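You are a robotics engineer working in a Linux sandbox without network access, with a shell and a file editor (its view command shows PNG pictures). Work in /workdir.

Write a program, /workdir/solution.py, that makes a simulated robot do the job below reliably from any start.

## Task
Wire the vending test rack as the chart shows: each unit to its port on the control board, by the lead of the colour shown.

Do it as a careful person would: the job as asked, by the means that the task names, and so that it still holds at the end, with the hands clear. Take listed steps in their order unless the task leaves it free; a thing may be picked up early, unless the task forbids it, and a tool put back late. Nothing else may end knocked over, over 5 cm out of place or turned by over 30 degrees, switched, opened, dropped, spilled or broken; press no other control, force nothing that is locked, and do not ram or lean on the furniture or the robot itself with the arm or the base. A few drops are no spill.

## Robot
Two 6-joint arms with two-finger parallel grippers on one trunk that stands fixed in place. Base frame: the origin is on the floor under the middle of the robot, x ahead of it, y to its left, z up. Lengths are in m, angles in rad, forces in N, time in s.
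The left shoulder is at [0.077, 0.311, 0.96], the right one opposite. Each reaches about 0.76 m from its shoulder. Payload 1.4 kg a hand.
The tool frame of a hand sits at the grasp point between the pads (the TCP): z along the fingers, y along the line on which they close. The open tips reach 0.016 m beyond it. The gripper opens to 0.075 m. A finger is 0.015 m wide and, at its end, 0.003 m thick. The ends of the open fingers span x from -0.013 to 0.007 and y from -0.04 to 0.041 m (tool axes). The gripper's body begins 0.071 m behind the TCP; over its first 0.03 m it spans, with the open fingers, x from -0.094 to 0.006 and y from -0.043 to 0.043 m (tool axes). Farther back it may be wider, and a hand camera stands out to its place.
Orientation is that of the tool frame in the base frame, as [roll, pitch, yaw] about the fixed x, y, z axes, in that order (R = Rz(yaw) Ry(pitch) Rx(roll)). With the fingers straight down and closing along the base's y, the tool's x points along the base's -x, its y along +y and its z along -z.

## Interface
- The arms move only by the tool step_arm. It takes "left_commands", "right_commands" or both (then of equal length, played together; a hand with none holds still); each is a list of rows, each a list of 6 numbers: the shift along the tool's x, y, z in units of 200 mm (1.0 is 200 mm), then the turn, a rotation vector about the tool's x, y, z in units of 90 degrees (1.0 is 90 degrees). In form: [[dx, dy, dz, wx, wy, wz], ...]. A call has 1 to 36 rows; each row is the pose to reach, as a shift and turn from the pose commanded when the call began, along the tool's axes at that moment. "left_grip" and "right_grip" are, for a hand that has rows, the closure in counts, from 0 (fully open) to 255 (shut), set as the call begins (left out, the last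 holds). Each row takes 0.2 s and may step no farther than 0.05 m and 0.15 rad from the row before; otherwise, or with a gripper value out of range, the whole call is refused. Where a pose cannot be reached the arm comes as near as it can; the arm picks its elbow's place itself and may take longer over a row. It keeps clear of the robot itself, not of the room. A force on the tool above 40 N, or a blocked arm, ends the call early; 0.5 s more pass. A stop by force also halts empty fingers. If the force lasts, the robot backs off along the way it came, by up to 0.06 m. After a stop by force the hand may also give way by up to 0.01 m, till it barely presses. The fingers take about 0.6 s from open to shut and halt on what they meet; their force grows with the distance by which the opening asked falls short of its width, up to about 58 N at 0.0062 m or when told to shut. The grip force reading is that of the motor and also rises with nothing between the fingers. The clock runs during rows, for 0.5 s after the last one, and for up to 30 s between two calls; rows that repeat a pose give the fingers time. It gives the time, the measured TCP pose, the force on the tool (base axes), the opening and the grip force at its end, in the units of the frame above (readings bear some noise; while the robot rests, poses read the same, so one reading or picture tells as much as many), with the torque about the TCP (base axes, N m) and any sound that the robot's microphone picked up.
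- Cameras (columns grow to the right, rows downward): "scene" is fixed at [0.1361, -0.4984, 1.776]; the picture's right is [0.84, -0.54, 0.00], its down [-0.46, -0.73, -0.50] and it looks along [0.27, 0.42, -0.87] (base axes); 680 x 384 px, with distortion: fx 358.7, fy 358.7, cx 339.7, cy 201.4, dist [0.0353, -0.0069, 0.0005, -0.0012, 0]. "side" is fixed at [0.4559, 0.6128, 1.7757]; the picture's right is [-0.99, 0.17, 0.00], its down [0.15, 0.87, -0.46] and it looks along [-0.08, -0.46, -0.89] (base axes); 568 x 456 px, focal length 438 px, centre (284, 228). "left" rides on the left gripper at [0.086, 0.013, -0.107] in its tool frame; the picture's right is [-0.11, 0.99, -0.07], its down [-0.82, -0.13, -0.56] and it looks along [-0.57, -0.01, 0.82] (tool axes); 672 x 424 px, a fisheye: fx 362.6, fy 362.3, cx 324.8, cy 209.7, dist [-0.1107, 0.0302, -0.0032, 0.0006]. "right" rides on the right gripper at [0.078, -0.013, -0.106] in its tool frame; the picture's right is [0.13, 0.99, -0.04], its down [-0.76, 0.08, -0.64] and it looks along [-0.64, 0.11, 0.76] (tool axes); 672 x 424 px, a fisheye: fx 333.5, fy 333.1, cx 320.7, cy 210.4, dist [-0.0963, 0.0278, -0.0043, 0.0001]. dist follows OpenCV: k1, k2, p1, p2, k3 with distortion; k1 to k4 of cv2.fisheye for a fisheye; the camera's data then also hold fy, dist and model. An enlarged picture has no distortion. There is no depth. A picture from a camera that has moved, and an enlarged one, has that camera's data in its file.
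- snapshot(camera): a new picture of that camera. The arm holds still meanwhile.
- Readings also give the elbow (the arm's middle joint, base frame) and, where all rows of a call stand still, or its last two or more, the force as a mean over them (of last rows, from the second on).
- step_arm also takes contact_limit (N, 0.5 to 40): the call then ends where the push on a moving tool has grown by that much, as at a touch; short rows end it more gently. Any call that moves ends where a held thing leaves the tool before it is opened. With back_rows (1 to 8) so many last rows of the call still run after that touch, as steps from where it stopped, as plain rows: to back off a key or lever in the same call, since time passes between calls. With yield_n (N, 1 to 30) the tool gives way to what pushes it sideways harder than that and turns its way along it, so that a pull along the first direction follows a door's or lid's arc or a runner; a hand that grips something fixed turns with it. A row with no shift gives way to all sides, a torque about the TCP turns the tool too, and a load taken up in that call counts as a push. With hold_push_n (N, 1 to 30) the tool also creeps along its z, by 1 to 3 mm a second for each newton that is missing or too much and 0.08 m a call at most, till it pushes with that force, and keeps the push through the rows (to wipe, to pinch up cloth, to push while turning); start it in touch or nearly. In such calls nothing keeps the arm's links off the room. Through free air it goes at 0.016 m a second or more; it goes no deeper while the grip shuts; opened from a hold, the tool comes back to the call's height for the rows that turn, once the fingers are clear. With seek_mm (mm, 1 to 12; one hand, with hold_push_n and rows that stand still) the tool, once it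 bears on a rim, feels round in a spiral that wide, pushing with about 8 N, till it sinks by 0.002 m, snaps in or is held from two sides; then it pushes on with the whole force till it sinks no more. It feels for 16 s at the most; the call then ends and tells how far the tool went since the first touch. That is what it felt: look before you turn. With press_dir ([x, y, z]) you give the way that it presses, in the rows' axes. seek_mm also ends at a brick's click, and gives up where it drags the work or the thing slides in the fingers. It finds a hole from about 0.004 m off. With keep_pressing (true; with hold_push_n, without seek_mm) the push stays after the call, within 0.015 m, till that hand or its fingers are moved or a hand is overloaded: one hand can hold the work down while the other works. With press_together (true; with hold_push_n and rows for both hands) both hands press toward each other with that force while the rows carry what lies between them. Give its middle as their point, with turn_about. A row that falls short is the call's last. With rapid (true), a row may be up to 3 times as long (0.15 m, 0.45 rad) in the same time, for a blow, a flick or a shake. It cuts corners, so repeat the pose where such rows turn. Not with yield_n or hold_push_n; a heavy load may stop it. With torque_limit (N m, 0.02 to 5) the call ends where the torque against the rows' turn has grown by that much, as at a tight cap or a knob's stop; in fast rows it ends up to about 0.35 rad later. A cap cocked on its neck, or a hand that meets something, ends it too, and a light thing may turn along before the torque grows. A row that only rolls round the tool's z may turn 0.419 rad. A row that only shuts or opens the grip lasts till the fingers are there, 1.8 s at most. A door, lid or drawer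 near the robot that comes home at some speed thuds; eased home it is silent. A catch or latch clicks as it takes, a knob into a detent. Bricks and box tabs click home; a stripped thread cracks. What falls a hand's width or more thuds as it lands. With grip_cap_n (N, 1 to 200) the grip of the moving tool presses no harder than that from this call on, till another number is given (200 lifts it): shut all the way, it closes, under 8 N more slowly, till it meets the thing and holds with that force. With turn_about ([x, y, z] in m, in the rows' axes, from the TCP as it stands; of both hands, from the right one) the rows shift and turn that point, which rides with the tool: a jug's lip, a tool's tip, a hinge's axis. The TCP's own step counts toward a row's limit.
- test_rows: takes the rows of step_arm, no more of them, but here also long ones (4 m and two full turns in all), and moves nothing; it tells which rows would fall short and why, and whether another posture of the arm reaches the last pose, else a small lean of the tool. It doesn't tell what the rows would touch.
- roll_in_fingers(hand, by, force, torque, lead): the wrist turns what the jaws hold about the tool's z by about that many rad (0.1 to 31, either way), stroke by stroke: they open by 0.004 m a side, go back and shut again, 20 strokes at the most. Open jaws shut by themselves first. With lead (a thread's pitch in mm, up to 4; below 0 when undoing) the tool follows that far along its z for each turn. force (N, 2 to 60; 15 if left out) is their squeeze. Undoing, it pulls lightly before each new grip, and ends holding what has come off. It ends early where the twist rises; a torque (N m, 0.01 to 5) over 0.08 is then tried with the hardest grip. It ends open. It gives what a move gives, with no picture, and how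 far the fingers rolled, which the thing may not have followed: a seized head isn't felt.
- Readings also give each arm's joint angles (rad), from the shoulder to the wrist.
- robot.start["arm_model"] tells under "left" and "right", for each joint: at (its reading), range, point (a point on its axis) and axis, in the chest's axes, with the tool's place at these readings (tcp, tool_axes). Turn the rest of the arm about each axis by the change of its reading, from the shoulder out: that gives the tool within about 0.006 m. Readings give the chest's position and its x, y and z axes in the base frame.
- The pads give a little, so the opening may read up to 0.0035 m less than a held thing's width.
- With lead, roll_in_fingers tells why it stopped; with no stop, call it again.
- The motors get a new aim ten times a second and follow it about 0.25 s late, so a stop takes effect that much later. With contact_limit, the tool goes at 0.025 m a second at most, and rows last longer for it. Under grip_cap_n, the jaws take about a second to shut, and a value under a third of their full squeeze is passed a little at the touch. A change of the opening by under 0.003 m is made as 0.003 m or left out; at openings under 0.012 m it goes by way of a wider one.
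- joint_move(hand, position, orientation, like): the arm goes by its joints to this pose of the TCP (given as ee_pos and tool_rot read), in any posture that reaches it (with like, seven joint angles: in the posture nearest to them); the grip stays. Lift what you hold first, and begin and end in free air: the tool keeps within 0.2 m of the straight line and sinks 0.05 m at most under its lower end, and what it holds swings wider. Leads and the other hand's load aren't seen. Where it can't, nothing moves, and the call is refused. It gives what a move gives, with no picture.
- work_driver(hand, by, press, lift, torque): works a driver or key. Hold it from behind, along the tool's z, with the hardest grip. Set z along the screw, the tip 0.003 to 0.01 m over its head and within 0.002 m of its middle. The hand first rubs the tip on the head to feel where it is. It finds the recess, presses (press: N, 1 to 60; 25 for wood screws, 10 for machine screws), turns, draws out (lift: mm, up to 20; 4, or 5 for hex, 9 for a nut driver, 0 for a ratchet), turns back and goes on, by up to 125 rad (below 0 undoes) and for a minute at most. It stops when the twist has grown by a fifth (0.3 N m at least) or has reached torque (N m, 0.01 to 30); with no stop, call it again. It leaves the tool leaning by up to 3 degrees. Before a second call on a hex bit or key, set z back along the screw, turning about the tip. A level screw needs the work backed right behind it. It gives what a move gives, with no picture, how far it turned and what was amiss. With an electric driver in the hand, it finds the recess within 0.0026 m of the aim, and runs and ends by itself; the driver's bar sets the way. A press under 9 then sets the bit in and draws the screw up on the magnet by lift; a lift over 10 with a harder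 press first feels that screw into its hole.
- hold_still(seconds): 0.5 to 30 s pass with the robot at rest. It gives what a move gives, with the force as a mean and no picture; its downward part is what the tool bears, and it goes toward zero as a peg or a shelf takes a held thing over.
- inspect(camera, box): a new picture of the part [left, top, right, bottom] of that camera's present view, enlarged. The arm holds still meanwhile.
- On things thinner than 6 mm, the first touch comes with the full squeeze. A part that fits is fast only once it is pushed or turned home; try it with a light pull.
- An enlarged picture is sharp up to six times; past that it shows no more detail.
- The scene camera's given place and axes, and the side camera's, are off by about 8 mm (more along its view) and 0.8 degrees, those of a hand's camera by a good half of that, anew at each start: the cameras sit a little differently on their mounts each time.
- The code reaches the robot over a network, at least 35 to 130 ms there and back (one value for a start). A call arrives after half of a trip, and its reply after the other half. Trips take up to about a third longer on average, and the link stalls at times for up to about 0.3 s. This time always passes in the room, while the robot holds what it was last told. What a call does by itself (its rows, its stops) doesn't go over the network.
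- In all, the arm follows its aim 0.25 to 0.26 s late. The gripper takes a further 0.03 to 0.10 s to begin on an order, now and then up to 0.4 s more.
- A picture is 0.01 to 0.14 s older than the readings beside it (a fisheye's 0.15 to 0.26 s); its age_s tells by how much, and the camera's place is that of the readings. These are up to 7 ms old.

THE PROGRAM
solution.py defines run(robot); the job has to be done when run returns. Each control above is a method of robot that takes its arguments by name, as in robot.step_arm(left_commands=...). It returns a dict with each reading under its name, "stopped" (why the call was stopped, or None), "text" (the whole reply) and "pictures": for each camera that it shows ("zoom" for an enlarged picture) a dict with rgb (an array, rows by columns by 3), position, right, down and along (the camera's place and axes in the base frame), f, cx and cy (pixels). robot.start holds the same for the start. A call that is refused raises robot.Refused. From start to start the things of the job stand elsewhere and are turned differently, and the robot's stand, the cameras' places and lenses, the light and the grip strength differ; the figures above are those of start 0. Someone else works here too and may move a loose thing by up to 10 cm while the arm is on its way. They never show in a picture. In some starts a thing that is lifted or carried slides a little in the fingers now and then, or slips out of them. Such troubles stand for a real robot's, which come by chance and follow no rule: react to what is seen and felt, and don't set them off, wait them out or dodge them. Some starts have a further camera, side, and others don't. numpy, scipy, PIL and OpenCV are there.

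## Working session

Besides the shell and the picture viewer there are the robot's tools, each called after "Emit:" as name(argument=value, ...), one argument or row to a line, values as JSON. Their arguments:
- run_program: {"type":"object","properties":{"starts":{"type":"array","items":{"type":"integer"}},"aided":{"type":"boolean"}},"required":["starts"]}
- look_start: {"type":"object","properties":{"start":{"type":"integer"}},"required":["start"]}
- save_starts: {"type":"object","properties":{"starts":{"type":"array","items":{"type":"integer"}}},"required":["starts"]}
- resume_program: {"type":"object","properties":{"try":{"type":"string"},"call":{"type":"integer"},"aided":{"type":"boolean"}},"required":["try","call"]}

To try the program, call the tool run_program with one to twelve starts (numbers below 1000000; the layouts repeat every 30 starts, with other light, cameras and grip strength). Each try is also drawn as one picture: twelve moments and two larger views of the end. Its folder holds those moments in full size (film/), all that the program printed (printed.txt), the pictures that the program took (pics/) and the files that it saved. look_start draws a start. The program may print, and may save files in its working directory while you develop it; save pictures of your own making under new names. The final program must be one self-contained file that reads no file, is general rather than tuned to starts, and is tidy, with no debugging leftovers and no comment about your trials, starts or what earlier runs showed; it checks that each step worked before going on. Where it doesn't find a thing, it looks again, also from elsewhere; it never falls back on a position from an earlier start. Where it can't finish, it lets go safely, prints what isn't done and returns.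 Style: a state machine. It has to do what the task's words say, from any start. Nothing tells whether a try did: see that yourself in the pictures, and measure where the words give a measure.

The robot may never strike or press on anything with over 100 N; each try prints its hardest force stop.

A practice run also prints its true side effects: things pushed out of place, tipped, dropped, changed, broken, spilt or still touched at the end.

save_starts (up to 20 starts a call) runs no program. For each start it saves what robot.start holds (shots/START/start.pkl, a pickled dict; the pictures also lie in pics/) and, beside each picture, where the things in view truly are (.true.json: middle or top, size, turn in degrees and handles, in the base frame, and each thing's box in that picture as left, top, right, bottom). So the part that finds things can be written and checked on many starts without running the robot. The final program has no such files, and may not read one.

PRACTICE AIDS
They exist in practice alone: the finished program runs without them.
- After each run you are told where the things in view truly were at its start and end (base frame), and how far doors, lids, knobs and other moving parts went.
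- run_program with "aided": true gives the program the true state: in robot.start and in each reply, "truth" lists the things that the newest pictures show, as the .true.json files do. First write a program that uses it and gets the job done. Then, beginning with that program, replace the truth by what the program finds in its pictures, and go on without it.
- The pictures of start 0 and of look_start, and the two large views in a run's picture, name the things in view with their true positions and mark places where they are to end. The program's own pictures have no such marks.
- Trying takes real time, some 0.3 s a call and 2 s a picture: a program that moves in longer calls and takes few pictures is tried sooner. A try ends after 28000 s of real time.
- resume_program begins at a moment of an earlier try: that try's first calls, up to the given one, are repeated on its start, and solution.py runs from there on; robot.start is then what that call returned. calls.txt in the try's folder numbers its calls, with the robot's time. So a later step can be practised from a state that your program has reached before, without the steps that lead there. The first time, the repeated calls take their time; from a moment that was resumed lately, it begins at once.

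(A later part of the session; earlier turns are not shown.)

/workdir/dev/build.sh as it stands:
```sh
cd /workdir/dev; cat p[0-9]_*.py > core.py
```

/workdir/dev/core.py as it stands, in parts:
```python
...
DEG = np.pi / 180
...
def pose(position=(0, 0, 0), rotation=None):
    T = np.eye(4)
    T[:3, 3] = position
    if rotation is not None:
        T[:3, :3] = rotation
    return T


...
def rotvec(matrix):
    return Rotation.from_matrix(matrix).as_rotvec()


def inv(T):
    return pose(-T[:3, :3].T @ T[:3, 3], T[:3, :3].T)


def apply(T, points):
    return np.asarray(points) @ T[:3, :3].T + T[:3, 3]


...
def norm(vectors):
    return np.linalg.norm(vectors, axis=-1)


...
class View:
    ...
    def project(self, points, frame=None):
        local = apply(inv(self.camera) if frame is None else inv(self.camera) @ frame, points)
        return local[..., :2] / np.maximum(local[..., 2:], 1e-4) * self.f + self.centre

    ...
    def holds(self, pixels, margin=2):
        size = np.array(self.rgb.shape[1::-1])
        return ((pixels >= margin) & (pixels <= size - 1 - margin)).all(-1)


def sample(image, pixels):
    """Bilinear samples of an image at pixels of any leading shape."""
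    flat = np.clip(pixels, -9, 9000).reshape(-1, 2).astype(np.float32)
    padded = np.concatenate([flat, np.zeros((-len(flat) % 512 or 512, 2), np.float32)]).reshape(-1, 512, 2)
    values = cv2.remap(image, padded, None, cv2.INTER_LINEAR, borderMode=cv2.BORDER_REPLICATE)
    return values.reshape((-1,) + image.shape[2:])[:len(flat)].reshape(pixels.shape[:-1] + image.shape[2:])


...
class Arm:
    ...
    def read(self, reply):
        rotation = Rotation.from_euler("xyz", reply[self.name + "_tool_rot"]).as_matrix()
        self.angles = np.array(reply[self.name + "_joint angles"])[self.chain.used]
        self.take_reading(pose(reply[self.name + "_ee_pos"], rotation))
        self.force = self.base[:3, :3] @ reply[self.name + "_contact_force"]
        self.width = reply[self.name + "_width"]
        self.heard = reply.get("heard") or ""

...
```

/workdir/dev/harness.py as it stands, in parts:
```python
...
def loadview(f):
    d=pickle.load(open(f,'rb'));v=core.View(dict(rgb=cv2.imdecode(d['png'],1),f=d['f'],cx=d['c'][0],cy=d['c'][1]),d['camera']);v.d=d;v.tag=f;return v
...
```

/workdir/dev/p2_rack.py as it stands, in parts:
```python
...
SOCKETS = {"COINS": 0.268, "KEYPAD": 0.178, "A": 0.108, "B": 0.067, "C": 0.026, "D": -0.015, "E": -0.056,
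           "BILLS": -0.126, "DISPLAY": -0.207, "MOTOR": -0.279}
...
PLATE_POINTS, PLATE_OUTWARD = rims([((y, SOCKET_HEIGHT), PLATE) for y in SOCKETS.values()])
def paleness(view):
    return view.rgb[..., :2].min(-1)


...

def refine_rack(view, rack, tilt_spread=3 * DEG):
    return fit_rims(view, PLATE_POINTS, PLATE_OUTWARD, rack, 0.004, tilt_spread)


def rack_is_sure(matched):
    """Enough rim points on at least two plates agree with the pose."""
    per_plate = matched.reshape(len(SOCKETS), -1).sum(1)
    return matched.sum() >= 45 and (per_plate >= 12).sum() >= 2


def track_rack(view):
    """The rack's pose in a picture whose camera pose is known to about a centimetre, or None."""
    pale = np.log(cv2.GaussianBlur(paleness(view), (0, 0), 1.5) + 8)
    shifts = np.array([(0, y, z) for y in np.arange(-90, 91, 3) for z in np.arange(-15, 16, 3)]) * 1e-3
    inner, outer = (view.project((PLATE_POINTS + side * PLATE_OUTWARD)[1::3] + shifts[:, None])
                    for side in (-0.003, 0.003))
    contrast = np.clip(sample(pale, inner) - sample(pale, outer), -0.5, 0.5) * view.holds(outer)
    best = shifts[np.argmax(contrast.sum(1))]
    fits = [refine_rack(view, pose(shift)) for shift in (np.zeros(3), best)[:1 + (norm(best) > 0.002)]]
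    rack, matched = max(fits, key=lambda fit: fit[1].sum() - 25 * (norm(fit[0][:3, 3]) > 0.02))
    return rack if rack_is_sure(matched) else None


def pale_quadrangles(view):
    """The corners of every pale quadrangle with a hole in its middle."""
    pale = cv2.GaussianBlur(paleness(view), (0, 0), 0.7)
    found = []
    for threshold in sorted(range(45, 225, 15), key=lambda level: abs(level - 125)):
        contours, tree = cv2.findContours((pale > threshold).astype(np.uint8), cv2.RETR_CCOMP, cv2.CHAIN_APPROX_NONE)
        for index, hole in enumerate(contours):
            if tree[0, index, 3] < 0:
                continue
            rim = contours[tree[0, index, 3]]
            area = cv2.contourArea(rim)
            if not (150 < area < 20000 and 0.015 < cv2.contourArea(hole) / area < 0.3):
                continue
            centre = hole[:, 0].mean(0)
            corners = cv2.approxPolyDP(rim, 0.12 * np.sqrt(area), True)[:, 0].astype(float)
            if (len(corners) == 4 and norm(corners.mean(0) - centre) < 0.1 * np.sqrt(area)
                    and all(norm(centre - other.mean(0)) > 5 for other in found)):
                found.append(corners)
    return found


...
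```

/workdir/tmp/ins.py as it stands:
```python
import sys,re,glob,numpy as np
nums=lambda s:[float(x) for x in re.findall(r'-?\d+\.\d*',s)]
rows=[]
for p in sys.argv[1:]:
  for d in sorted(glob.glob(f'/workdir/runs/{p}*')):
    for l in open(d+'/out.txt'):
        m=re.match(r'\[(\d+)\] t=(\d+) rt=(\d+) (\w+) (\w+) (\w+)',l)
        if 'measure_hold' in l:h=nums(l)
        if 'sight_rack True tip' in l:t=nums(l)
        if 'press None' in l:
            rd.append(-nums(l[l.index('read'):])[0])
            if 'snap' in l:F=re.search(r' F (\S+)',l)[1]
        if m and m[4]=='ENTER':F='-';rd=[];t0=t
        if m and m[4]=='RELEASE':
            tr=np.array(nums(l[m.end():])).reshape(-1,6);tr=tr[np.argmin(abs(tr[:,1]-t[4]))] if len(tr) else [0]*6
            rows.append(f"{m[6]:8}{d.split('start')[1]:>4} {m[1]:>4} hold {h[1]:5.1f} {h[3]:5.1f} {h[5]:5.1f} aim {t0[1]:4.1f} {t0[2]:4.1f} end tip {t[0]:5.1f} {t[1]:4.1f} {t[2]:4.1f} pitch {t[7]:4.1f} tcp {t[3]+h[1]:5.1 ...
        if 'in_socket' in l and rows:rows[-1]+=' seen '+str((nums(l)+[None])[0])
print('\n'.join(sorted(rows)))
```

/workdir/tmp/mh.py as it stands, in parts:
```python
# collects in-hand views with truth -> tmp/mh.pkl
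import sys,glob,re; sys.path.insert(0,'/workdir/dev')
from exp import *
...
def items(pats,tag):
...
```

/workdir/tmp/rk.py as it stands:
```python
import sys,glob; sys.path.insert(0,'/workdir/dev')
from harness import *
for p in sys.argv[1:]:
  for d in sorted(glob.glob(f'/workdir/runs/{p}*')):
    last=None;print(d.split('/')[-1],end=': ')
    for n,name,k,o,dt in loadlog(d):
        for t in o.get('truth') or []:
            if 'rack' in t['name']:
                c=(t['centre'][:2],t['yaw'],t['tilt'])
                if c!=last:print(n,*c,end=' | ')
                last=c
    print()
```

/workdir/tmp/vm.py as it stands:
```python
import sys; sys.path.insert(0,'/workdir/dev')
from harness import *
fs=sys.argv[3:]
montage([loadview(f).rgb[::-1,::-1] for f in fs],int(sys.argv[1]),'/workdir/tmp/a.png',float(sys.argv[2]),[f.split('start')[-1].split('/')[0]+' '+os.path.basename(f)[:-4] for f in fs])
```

View /workdir/tmp/a.png

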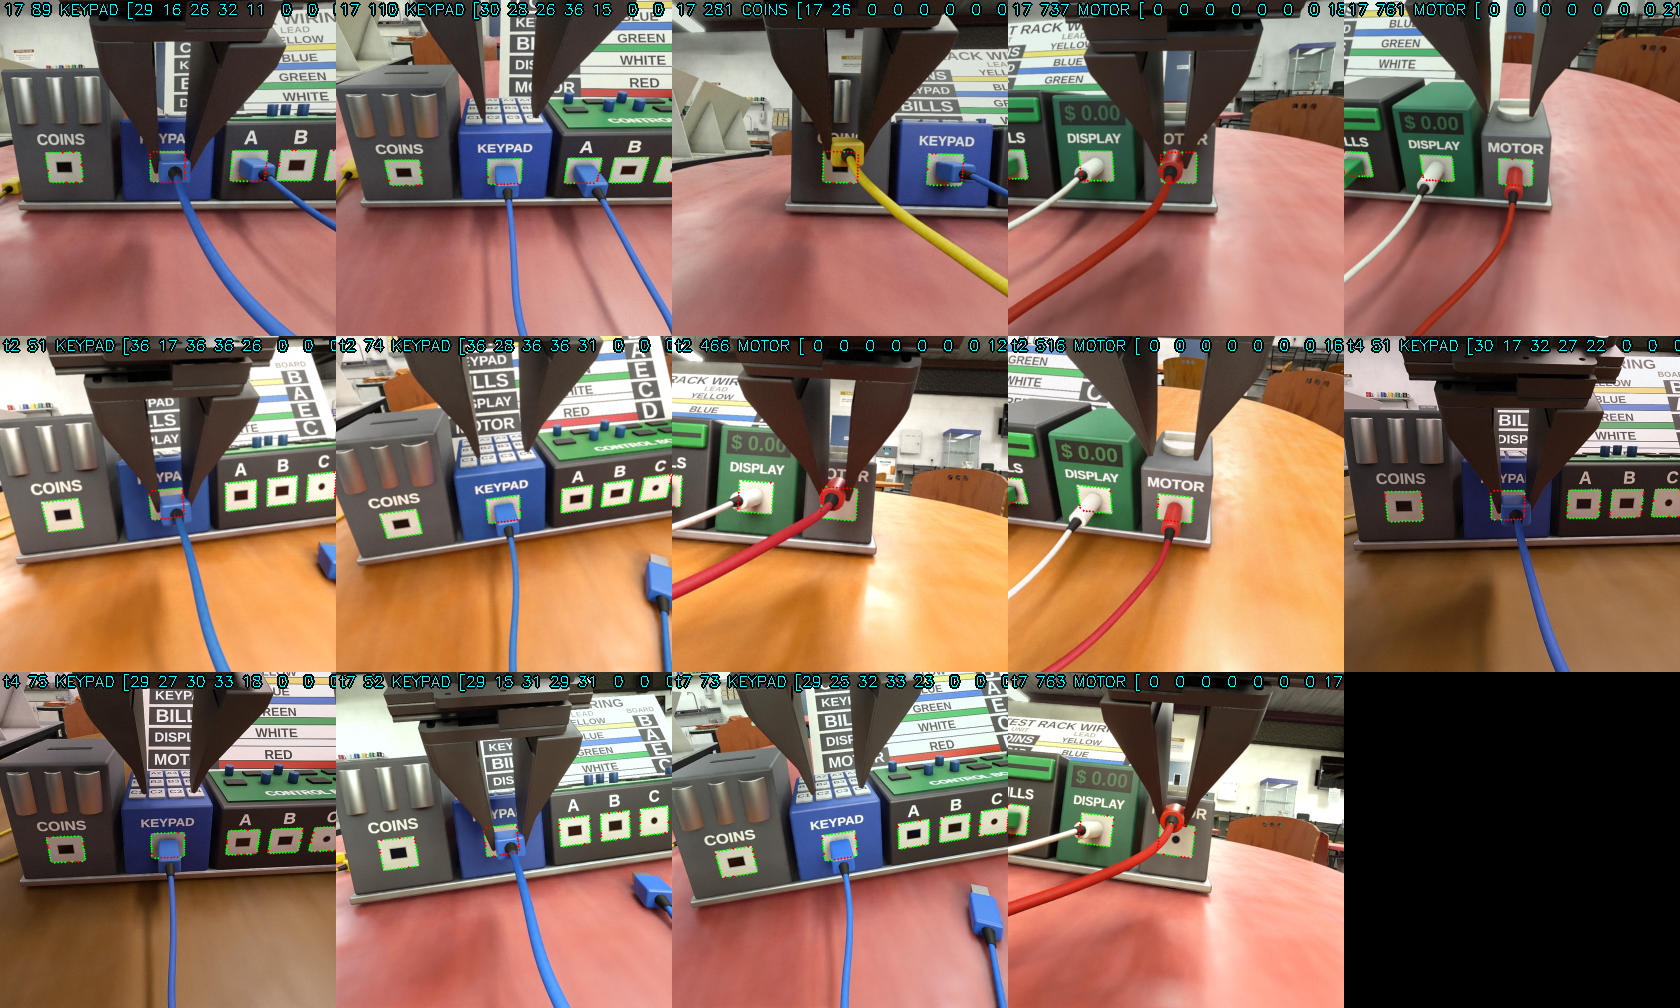

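```bash
cd /workdir && python3 tmp/ins.py 022; python3 tmp/rk.py 022 | cut -c1-700; grep -n "PICK red MOTOR" runs/022_start17/out.txt; sed -n '/PICK red MOTOR/,$p' runs/022_start17/out.txt | cut -c1-200
```

```text
A          2  116 hold  -0.1  11.5  39.7 aim  0.1  0.7 end tip   8.7 -0.4  0.5 pitch  0.3 tcp -16.4 true -14.6 F  - rd 12 10 20 19 20 seen -15.8
A          4  108 hold  -1.2  10.1  39.0 aim  0.1  1.4 end tip  10.2  0.1  0.5 pitch  0.7 tcp -16.0 true -14.5 F 13 rd 8 18 seen -14.4
A         17   71 hold  -3.4   9.7  39.4 aim -0.3 -0.1 end tip  12.7 -0.6  0.3 pitch  1.0 tcp -15.7 true -10.8 F 16 rd 10 14 15 seen -13.1
B          7  530 hold  -3.6   9.8  39.9 aim -0.3  0.3 end tip  11.7  0.1  0.4 pitch  0.5 tcp -16.9 true -12.3 F 13 rd 11 13 seen -13.7
B         17  260 hold  -5.8  11.3  38.5 aim -0.1  0.2 end tip  12.9 -0.4  0.2 pitch  0.9 tcp -17.9 true -11.4 F 13 rd 11 18 seen -12.8
BILLS      2  218 hold  -3.4  10.3  37.5 aim -0.2  0.1 end tip   9.2 -0.1  0.1 pitch  0.7 tcp -19.1 true -14.4 F 19 rd 8 18 25 29 seen -16.2
BILLS      4  226 hold  -1.7   9.6  39.8 aim  2.2  3.5 end tip   4.0  0.3  0.7 pitch -0.6 tcp -22.7 true -14.7 F  - rd 9 12 20 28 20 seen None
BILLS      7  440 hold  -2.1  10.9  39.7 aim -1.1 -0.1 end tip  11.2 -0.2  0.4 pitch -0.2 tcp -15.9 true -13.1 F 16 rd 11 14 15 seen -14.1
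BILLS     17  206 hold  -2.8   9.1  39.4 aim -0.2  1.0 end tip  11.4 -0.3  0.4 pitch  0.3 tcp -16.4 true -12.6 F 13 rd 11 12 seen -14.8
C          2  288 hold  -5.9   9.9  42.1 aim  0.1  0.2 end tip  10.3  0.2  0.2 pitch  0.7 tcp -18.1 true -13.4 F 16 rd 10 16 16 seen -12.3
C          7  650 hold  -6.5  10.6  46.5 aim  0.5  0.4 end tip  11.0  0.1  0.3 pitch  0.8 tcp -18.0 true -13.0 F 13 rd 14 12 seen -12.5
C         17  583 hold  -8.7   9.3  51.4 aim  2.2  2.6 end tip   4.6 -6.1  0.8 pitch -1.1 tcp -26.6 true -22.8 F  - rd 14 17 17 21 22 28 seen None
C         17  620 hold  -5.0   5.6  46.8 aim -0.6  0.5 end tip  11.3  0.1  0.6 pitch -0.8 tcp -16.2 true -13.9 F 16 rd 12 15 9 seen -12.7
D          2  441 hold  -1.7  11.7  42.1 aim -0.7  0.4 end tip   9.4 -0.1  0.3 pitch  0.6 tcp -14.8 true -14.2 F 13 rd 13 17 seen -13.3
D          7  734 hold  -3.0  13.2  42.0 aim  0.8  0.3 end tip  10.3  0.1  0.5 pitch -0.0 tcp -15.2 true -13.7 F 10 rd 8 seen -12.7
D         17  714 hold  -1.5   7.6  39.7 aim  0.4  0.6 end tip   9.3 -0.1  0.7 pitch -1.1 tcp -14.7 true -14.5 F 13 rd 11 16 seen -13.3
DISPLAY    2  365 hold  -5.1  12.9  38.3 aim  0.6  0.5 end tip  10.3  0.8 -1.3 pitch  0.5 tcp -17.3 true -13.2 F 13 rd 13 18 seen -14.4
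DISPLAY    7  684 hold  -5.1   9.2  39.3 aim  0.5  0.2 end tip   9.5  0.1  0.3 pitch  1.0 tcp -18.1 true -14.6 F 13 rd 10 13 seen -13.0
DISPLAY   17  662 hold  -2.9  10.3  38.2 aim -0.0  1.8 end tip  10.1 -0.2  0.9 pitch -2.0 tcp -15.3 true -13.8 F 16 rd 7 11 15 seen -12.9
E          2  182 hold  -3.9   9.5  39.1 aim -0.1  0.7 end tip  12.6  0.5  0.5 pitch -0.4 tcp -16.3 true -12.2 F 13 rd 13 17 seen -13.4
E          4  147 hold  -3.5   9.1  39.4 aim  0.6  0.5 end tip  12.6  0.4  0.3 pitch  0.5 tcp -15.9 true -11.3 F 16 rd 13 14 17 seen -12.7
E          7  478 hold  -2.9   9.8  39.7 aim  0.3  0.5 end tip  12.0 -0.0  0.5 pitch  0.6 tcp -15.9 true -11.4 F 16 rd 11 13 22 seen -13.1
E         17  168 hold  -3.2  10.8  39.5 aim  0.5  0.6 end tip  12.3 -0.2  0.5 pitch -0.1 tcp -15.9 true -11.1 F 13 rd 12 15 seen -12.8
KEYPAD     2   70 hold  -4.3  11.9  39.5 aim  0.0  0.7 end tip  12.4 -0.6  0.3 pitch  0.8 tcp -16.9 true -12.4 F 16 rd 14 12 18 seen None
KEYPAD     4   71 hold  -2.0  10.0  39.3 aim -0.3  1.2 end tip  10.8  0.1  0.7 pitch  0.7 tcp -16.2 true -12.8 F 13 rd 10 18 seen -14.5
KEYPAD     7   69 hold  -3.3   9.6  39.6 aim -0.8  0.3 end tip  12.5 -0.1  0.3 pitch  0.9 tcp -15.8 true -10.9 F 16 rd 10 14 17 seen None
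KEYPAD    17  106 hold  -5.2  10.9  39.1 aim -0.2  0.1 end tip  12.9 -0.7  0.3 pitch  0.5 tcp -17.3 true -10.2 F 16 rd 5 16 16 seen None
MOTOR      2  512 hold  -3.1   9.6  38.5 aim  0.4  0.8 end tip   8.5 -0.2  0.5 pitch  1.1 tcp -17.1 true -12.4 F 10 rd 14 12 seen -13.1
MOTOR     17  757 hold  -0.8  10.3  38.4 aim  0.0  0.7 end tip   8.2 -0.2  0.8 pitch -2.0 tcp -15.1 true -15.1 F 19 rd 6 11 14 10 seen -15.6
022_start17: 2 [0.566, -0.048] -92.0 0 | 575 [0.567, -0.048] -92.0 0 | 753 [0.572, -0.048] -91.0 0 | 
022_start2: 2 [0.555, 0.055] -94.0 0 | 111 [0.556, 0.055] -94.0 0 | 214 [0.563, 0.053] -93.0 0 | 
022_start4: 2 [0.565, 0.031] -96.0 0 | 219 [0.57, 0.029] -95.0 0 | 220 [0.578, 0.028] -93.0 0 | 221 [0.584, 0.026] -92.0 0 | 222 [0.585, 0.026] -92.0 1 | 225 [0.585, 0.026] -92.0 2 | 226 [0.585, 0.026] -92.0 1 | 227 [0.584, 0.026] -92.0 0 | 321 [0.583, 0.026] -92.0 0 | 469 [0.583, 0.027] -92.0 0 | 
022_start7: 2 [0.542, -0.049] -96.0 0 | 
508:[726] t=722 rt=1334 PICK red MOTOR 
[726] t=722 rt=1334 PICK red MOTOR 
      confirm ([-118.6 -273.6    9.1] rpy[ -2.   -2.8 -63.8], 0.82) 
      confirm ([-118.5 -275.5    9.2] rpy[ -1.4  -2.2 -64.2], 0.60) 
      measure_hold True w 0.013 [-1.6 -0.3 10.6] rpy[-179.6   38.2 -179.4]
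[735] t=733 rt=1346 CARRY red MOTOR 
      sight_rack True tip [-25.2   2.2  16.3] [ -47.7 -276.    60. ] rpy[ 1.2 -3.3 -1.9]
[738] t=737 rt=1356 ALIGN red MOTOR 
      measure_hold True w 0.013 [-0.8 -0.3 10.3] rpy[-179.4   38.4 -179.3]
      sight_rack True tip [-7.8 -0.6  0.5] [ -30.3 -279.5   45.5] rpy[ 0.2  0.1 -0.3]
      sight_rack True tip [-4.2 -0.9  1.3] [ -26.7 -279.9   46.2] rpy[-0.  -0.  -0.1]
      sight_rack True tip [-3.   0.   0.7] [ -25.5 -279.    45.7] rpy[-0.1  0.   0. ]
[745] t=741 rt=1367 ENTER red MOTOR ([-14.5 -15.3  44. ] rpy[-0.  1. -0.], [ -27.3 -279.9   45. ] rpy[ 0. -1. -0.])
      press None F 3  read [-1.7 -0.2 -0.7] enc [ -18.8 -277.6   45.7] rpy[ 0.7 -2.6 -1.3] w 0.013
      press None F 6  read [-5.7 -0.2  0.6] enc [ -17.9 -279.1   46.1] rpy[ 0.8 -2.8 -1.5] w 0.013
      sight_rack True tip [2.7 0.4 1. ] [ -19.8 -278.1   45. ] rpy[ 0.8 -2.8 -1.4]
[749] t=744 rt=1374 PUSH red MOTOR 
      press None F 10  read [-6.5 -0.5 -3.9] enc [ -18.2 -278.3   46.2] rpy[ 0.6 -3.1 -1.6] w 0.013
      press None F 13  read [-11.   -0.2  -4.7] enc [ -15.3 -278.    46.5] rpy[ 0.6 -3.6 -1.4] w 0.013
      press None F 16  read [-14.4   0.   -5.5] enc [ -12.2 -279.    47.1] rpy[ 0.7 -3.9 -1.5] w 0.013
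      !! right None snap [  -2.  -280.3   57.7] rpy[-179.7   43.8  179.3] [-10.2  -1.2 -10.6]
      press None F 19 snap read [-10.2  -1.2 -10.6] enc [  -0.2 -280.    47.5] rpy[ 0.3 -5.4 -1.2] w 0.013
      press None F 3  read [-3.7 -0.8 -0.2] enc [  -4.  -279.    44.2] rpy[ 0.4 -2.  -1.5] w 0.013
      sight_rack True tip [ 8.2 -0.2  0.8] [ -14.3 -278.1   45. ] rpy[ 0.4 -2.  -2.7]
      press None F -2  read [ 4.2 -0.2  0. ] enc [ -15.3 -278.9   44.2] rpy[ 0.5 -1.8 -2. ] w 0.013
      press None F 0  read [ 1.7  0.6 -5.1] enc [ -15.  -280.2   44.9] rpy[ 0.5 -2.5 -2. ] w 0.013
[757] t=753 rt=1393 RELEASE red MOTOR ([-13.7 -16.1  44. ] rpy[-0.  1.  1.], [ -15.1 -280.2   44. ] rpy[ 0.  1. -1.])
      sight_rack True 
      in_socket [ -15.6 -278.5   45. ] rpy[-0.  -0.6 -0.7] 
[762] t=757 rt=1398 CHOOSE_LEAD red MOTOR ([-13.7 -16.1  44. ] rpy[-0.  1.  1.], [ -15.1 -280.2   44. ] rpy[ 0.  1. -1.])
[762] t=757 rt=1398 FINISH red MOTOR 
Not done: the blue lead is not plugged into KEYPAD.
Not done: the yellow lead is not plugged into COINS.
END ['A', 'B', 'BILLS', 'C', 'D', 'DISPLAY', 'E', 'MOTOR'] 8
```

```bash
cd /workdir && sed -n '/RELEASE yellow B/,/LOCATE white/p' runs/022_start7/out.txt | cut -c1-200 | head -30; ls runs/022_start7/v | awk -F_ '$1>=535 && $1<=555'; python3 tmp/vm.py 4 .6 $(ls runs/022_start7/v/* | awk -F/ '{n=substr($4,1,4)+0} n>=536 && n<=551')
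```

```text
[530] t=631 rt=904 RELEASE yellow B ([-124.7  256.1    7. ] rpy[ 0.  0. 61.], [-12.3  66.9  45. ] rpy[ 0. -1. -0.])
      sight_rack True 
      in_socket [-13.7  67.2  45. ] rpy[-0.3 -0.3 -0.1] 
[535] t=636 rt=910 CHOOSE_LEAD yellow B ([-124.7  256.1    7. ] rpy[ 0.  0. 61.], [-12.3  66.9  45. ] rpy[0. 0. 0.])
[535] t=636 rt=910 LOCATE yellow B 
      confirm ([-131.   266.3   -4.9] rpy[ 0.  0. 46.], 0.00) 
      confirm ([-132.3  272.    -4. ] rpy[ 0.   0.  45.5], 0.00) 
[551] t=656 rt=933 CHOOSE_LEAD yellow B ([-124.7  256.1    7. ] rpy[ 0.  0. 61.], [-12.3  66.9  45. ] rpy[0. 0. 0.])
[551] t=656 rt=933 LOCATE yellow B 
      confirm ([-131.4  264.7   -4.9] rpy[ 0.   0.  45.8], 0.00) 
      confirm ([-118.3  266.6   12.7] rpy[ 0.   0.  60.5], 0.00) 
[567] t=676 rt=954 CHOOSE_LEAD yellow B ([-124.7  256.1    7. ] rpy[ 0.  0. 61.], [-12.3  66.9  45. ] rpy[0. 0. 0.])
[567] t=676 rt=954 LOCATE yellow B 
      confirm ([-131.   265.8   -4.9] rpy[ 0.   0.  44.7], 0.00) 
      confirm ([-133.1  271.    -4. ] rpy[ 0.   0.  45.5], 0.00) 
[583] t=696 rt=977 CHOOSE_LEAD yellow B ([-124.7  256.1    7. ] rpy[ 0.  0. 61.], [-12.3  66.9  45. ] rpy[0. 0. 0.])
[584] t=700 rt=979 LOCATE white B 
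0535_l_in_socket.pkl
0537_l_look_out.pkl
0538_l_confirm.pkl
0540_l_look_out.pkl
0541_l_confirm.pkl
0543_l_look_out.pkl
0545_l_look_out.pkl
0547_l_look_out.pkl
0549_l_look_out.pkl
0551_l_look_out.pkl
0553_l_look_out.pkl
0554_l_confirm.pkl
```

View /workdir/tmp/a.png

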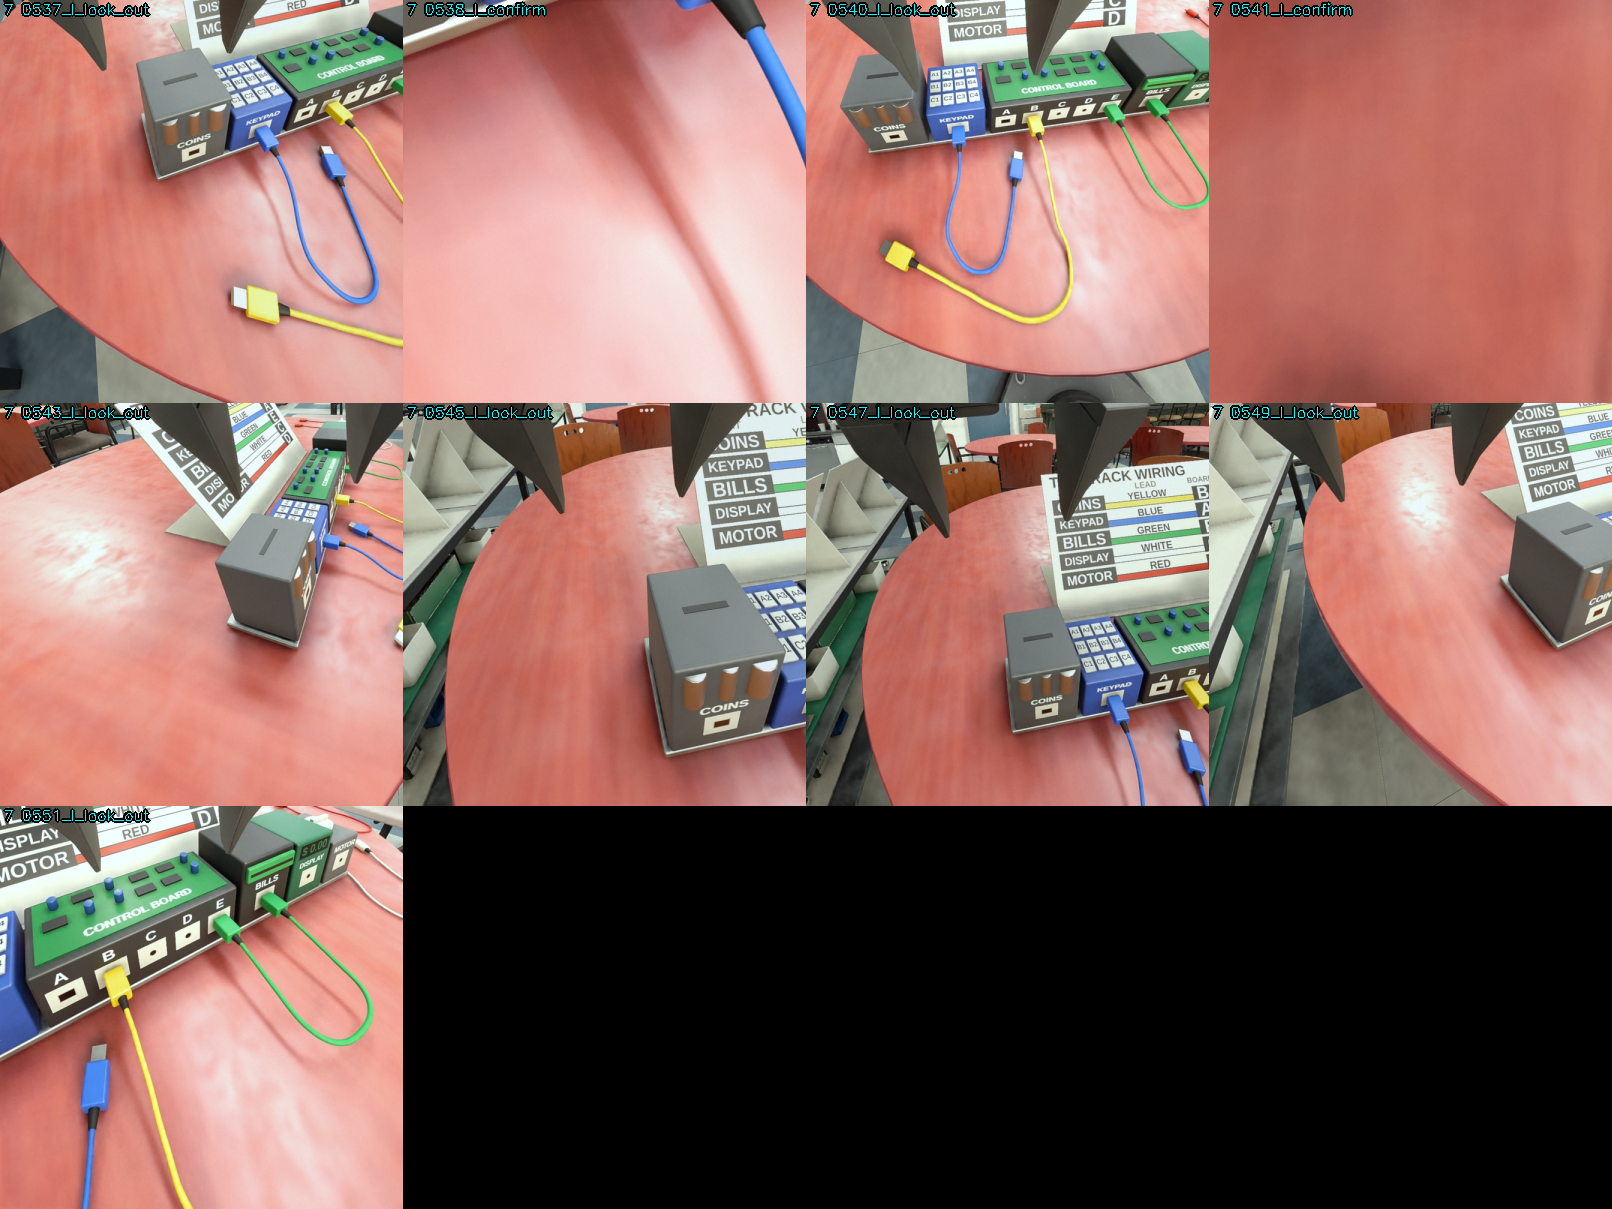

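```bash
cd /workdir && cat > tmp/pf.py <<'E'
import sys,re,glob,numpy as np
nums=lambda s:[float(x) for x in re.findall(r'-?\d+\.\d*',s)]
D={}
for p in sys.argv[1:]:
  for d in sorted(glob.glob(f'/workdir/runs/{p}*')):
    last=-9
    for l in open(d+'/out.txt'):
        if 'press None' in l:
            F=float(re.search(r' F (\S+)',l)[1]);n=nums(l[l.index('read'):])
            D.setdefault((F>last,F,'snap' in l),[]).append(n[:4]+[n[5],n[7]]);last=F
np.set_printoptions(precision=1,suppress=True)
for k in sorted(D):print(k,len(D[k]),np.median(D[k],0),np.std(D[k],0))
E
python3 tmp/pf.py 022
```

```text
(False, -2.0, False) 29 [  2.1   1.    0.5 -15.2  45.    0.5] [2.3 2.1 1.8 4.9 0.6 0.8]
(False, 0.0, False) 4 [ -1.4  -0.8   0.8 -32.9  42.6   0.6] [2.2 2.6 2.8 9.4 5.4 0.4]
(False, 3.0, False) 29 [ -7.2  -0.7   0.9 -12.9  44.9   0.5] [3.5 2.8 1.8 5.4 0.5 0.9]
(True, 0.0, False) 29 [  0.5  -0.1   0.2 -14.3  45.2   0. ] [1.6 1.6 1.7 5.  0.5 0.7]
(True, 3.0, False) 33 [ -3.9  -0.2  -0.2 -21.2  46.1  -0.2] [2.4 2.1 1.6 5.9 2.3 0.7]
(True, 6.0, False) 33 [ -6.9  -0.8  -0.2 -17.4  46.2  -0.5] [2.3 2.3 1.9 6.3 2.2 0.7]
(True, 9.0, False) 5 [-10.7   0.3   0.7 -26.4  45.1  -0.2] [ 2.1  3.2  2.7 10.4  4.9  0.4]
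(True, 10.0, False) 27 [-11.5  -0.5  -0.9 -16.1  46.1  -0.8] [2.3 2.2 1.4 1.  0.6 0.7]
(True, 10.0, True) 2 [-10.6  -0.4  -0.2 -12.3  46.2  -0.5] [2.4 0.1 1.6 1.3 0.  0. ]
(True, 13.0, False) 15 [-14.2  -0.7  -1.4 -14.3  46.6  -0.7] [2.3 1.8 2.2 1.2 0.7 1. ]
(True, 13.0, True) 12 [-16.6  -1.1  -1.2 -10.4  46.3  -0.9] [2.4 2.3 1.3 0.9 0.3 0.5]
(True, 16.0, False) 5 [-20.1   0.    0.4 -12.2  47.   -0.9] [3.5 2.9 2.9 1.7 1.2 1.3]
(True, 16.0, True) 10 [-16.5   0.6  -1.5  -9.4  47.   -1.1] [3.2 3.2 2.1 0.8 0.5 0.9]
(True, 19.0, False) 3 [-21.2  -0.1   2.3 -13.1  47.4  -0.6] [3.8 5.1 1.3 4.6 1.6 0.5]
(True, 19.0, True) 2 [-19.8  -6.7  -5.1   0.4  47.4  -3.7] [9.6 5.5 5.5 0.6 0.1 1.7]
(True, 22.0, False) 3 [-20.8  -0.3  -1.2 -11.1  47.5  -0.7] [0.9 2.1 2.1 9.6 1.9 0.9]
(True, 25.0, False) 1 [-28.6  -1.2   1.8 -12.5  51.   -0.8] [0. 0. 0. 0. 0. 0.]
```

```bash
cd /workdir && python3 - <<'E'
import re
def sub(f,a,b):
    s=open(f).read();assert s.count(a)==1,(f,a,s.count(a));open(f,'w').write(s.replace(a,b))
def subf(f,name,new,indent=''):
    s=open(f).read();m=re.search(rf'^{indent}def {name}\(.*?(?=\n\n{indent}(def |@|class |[A-Z_]+ = )|\n\n\n|\Z)',s,re.S|re.M);assert m,name
    open(f,'w').write(s[:m.start()]+new.strip('\n')+s[m.end():])
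open('dev/ed.py','w').write('''import re
def sub(f,a,b):
    f='/workdir/dev/'+f;s=open(f).read();assert s.count(a)==1,(f,a,s.count(a));open(f,'w').write(s.replace(a,b))
def subf(f,name,new):
    f='/workdir/dev/'+f;new=new.strip('\\n');indent=re.match(' *',new)[0]
    s=open(f).read();m=re.search(rf'^{indent}def {name}\\(.*?(?=\\n\\n{indent}(def |@|class )|\\n\\n\\n|\\Z)',s,re.S|re.M);assert m,name
    open(f,'w').write(s[:m.start()]+new+s[m.end():])
''')
E
cat > /tmp/e1.py <<'E'
import sys;sys.path.insert(0,'/workdir/dev')
from ed import *
subf('p2_rack.py','rack_is_sure','''
def track_rack(view):
    """The rack's pose in a picture that shows it within a few centimetres of where it is expected, or None."""
    pale = np.log(cv2.GaussianBlur(paleness(view), (0, 0), 1.5) + 8)
    shifts = np.mgrid[-32:33:8, -90:91:3, -15:16:3].reshape(3, -1).T * 1e-3
    inner, outer = (view.project((PLATE_POINTS + side * PLATE_OUTWARD)[2::4] + shifts[:, None])
                    for side in (-0.003, 0.003))
    contrast = (np.clip(sample(pale, inner) - sample(pale, outer), -0.5, 0.5) * view.holds(outer)).sum(1)
    near = np.abs(shifts[:, 1]) < 0.02
    guesses = np.unique([np.zeros(3), shifts[np.argmax(contrast * near)], shifts[np.argmax(contrast)]], axis=0)
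    fits = []
    for guess in guesses:
        rack, matched = refine_rack(view, pose(guess), 1 * DEG + norm(guess))
        moved = apply(rack, view.camera[:3, 3]) - view.camera[:3, 3]
        per_plate = matched.reshape(len(SOCKETS), -1).sum(1)
        evidence = per_plate[per_plate >= 9].sum()
        fits.append((0.85 * evidence - 20 if abs(moved[1]) > 0.02 else evidence - 400 * norm(moved), rack))
    evidence, rack = max(fits, key=lambda fit: fit[0])
    return rack if evidence >= 32 else None
''')
s=open('/workdir/dev/p2_rack.py').read();i=s.rindex('def track_rack');j=s.index('def pale_quad');open('/workdir/dev/p2_rack.py','w').write(s[:i]+s[j:])
sub('p2_rack.py','def refine_rack(view, rack, tilt_spread=3 * DEG):','def refine_rack(view, rack, tilt_spread):')
E
python3 /tmp/e1.py && sh dev/build.sh && cat > tmp/sr.py <<'E'
import sys; sys.path.insert(0,'/workdir/tmp')
from mh import *
E=[];t=time.time();k=0
for d,n,st,R,f in items(sys.argv[1:],'sight_rack'):
    v=loadview(f)
    if v.f<380:continue
    k+=1
    if k%2 and 'start4' not in d:continue
    r=track_rack(v)
    if r is None: print(d[-7:],n,st,'None');continue
    p=v.d['tool'][:3,3];e=(apply(inv(r),p)-p)*1e3;E.append(np.r_[e,np.degrees(rotvec(r[:3,:3]))])
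    if norm(e)>5:print(d[-7:],n,st,np.round(E[-1],1))
print(len(E),np.median(E,0),np.percentile(np.abs(E),80,0),(time.time()-t)/len(E))
E
python3 tmp/sr.py 022
```

```text
_start4 223 (215, 'PUSH', 'green', 'BILLS') [-27.6   5.9  -1.2  -0.1   1.1   3.7]
_start4 230 (226, 'RELEASE', 'green', 'BILLS') [-25.    7.1   0.9  -0.1   0.2   4.2]
_start4 543 (541, 'CARRY', 'red', 'D') [-27.4 -42.4  15.2   0.    0.    5.4]
_start4 547 (544, 'ALIGN', 'red', 'D') [-28.6 -43.1   6.3  -0.   -0.1   6.4]
_start4 549 (544, 'ALIGN', 'red', 'D') [-29.6 -43.8   4.3   0.1  -0.3   8.9]
_start4 555 (544, 'ALIGN', 'red', 'D') [-19.  -37.    3.7   0.1  -0.1   6.4]
_start4 559 (555, 'ENTER', 'red', 'D') [-11.    1.1   0.6  -0.4   0.3   3. ]
_start4 561 (555, 'ENTER', 'red', 'D') [-17.1 -39.8   2.6   0.2  -0.5   5.9]
_start4 566 (563, 'ALIGN', 'red', 'D') [-12.8 -42.5   3.4   0.1  -0.1   6.7]
_start4 593 (582, 'ALIGN', 'red', 'D') None
178 [ 0.0111 -0.028   0.0285 -0.0663 -0.0361  0.0079] [1.5861 1.7836 0.8553 0.2411 0.227  0.2584] 0.13493199026986455
```

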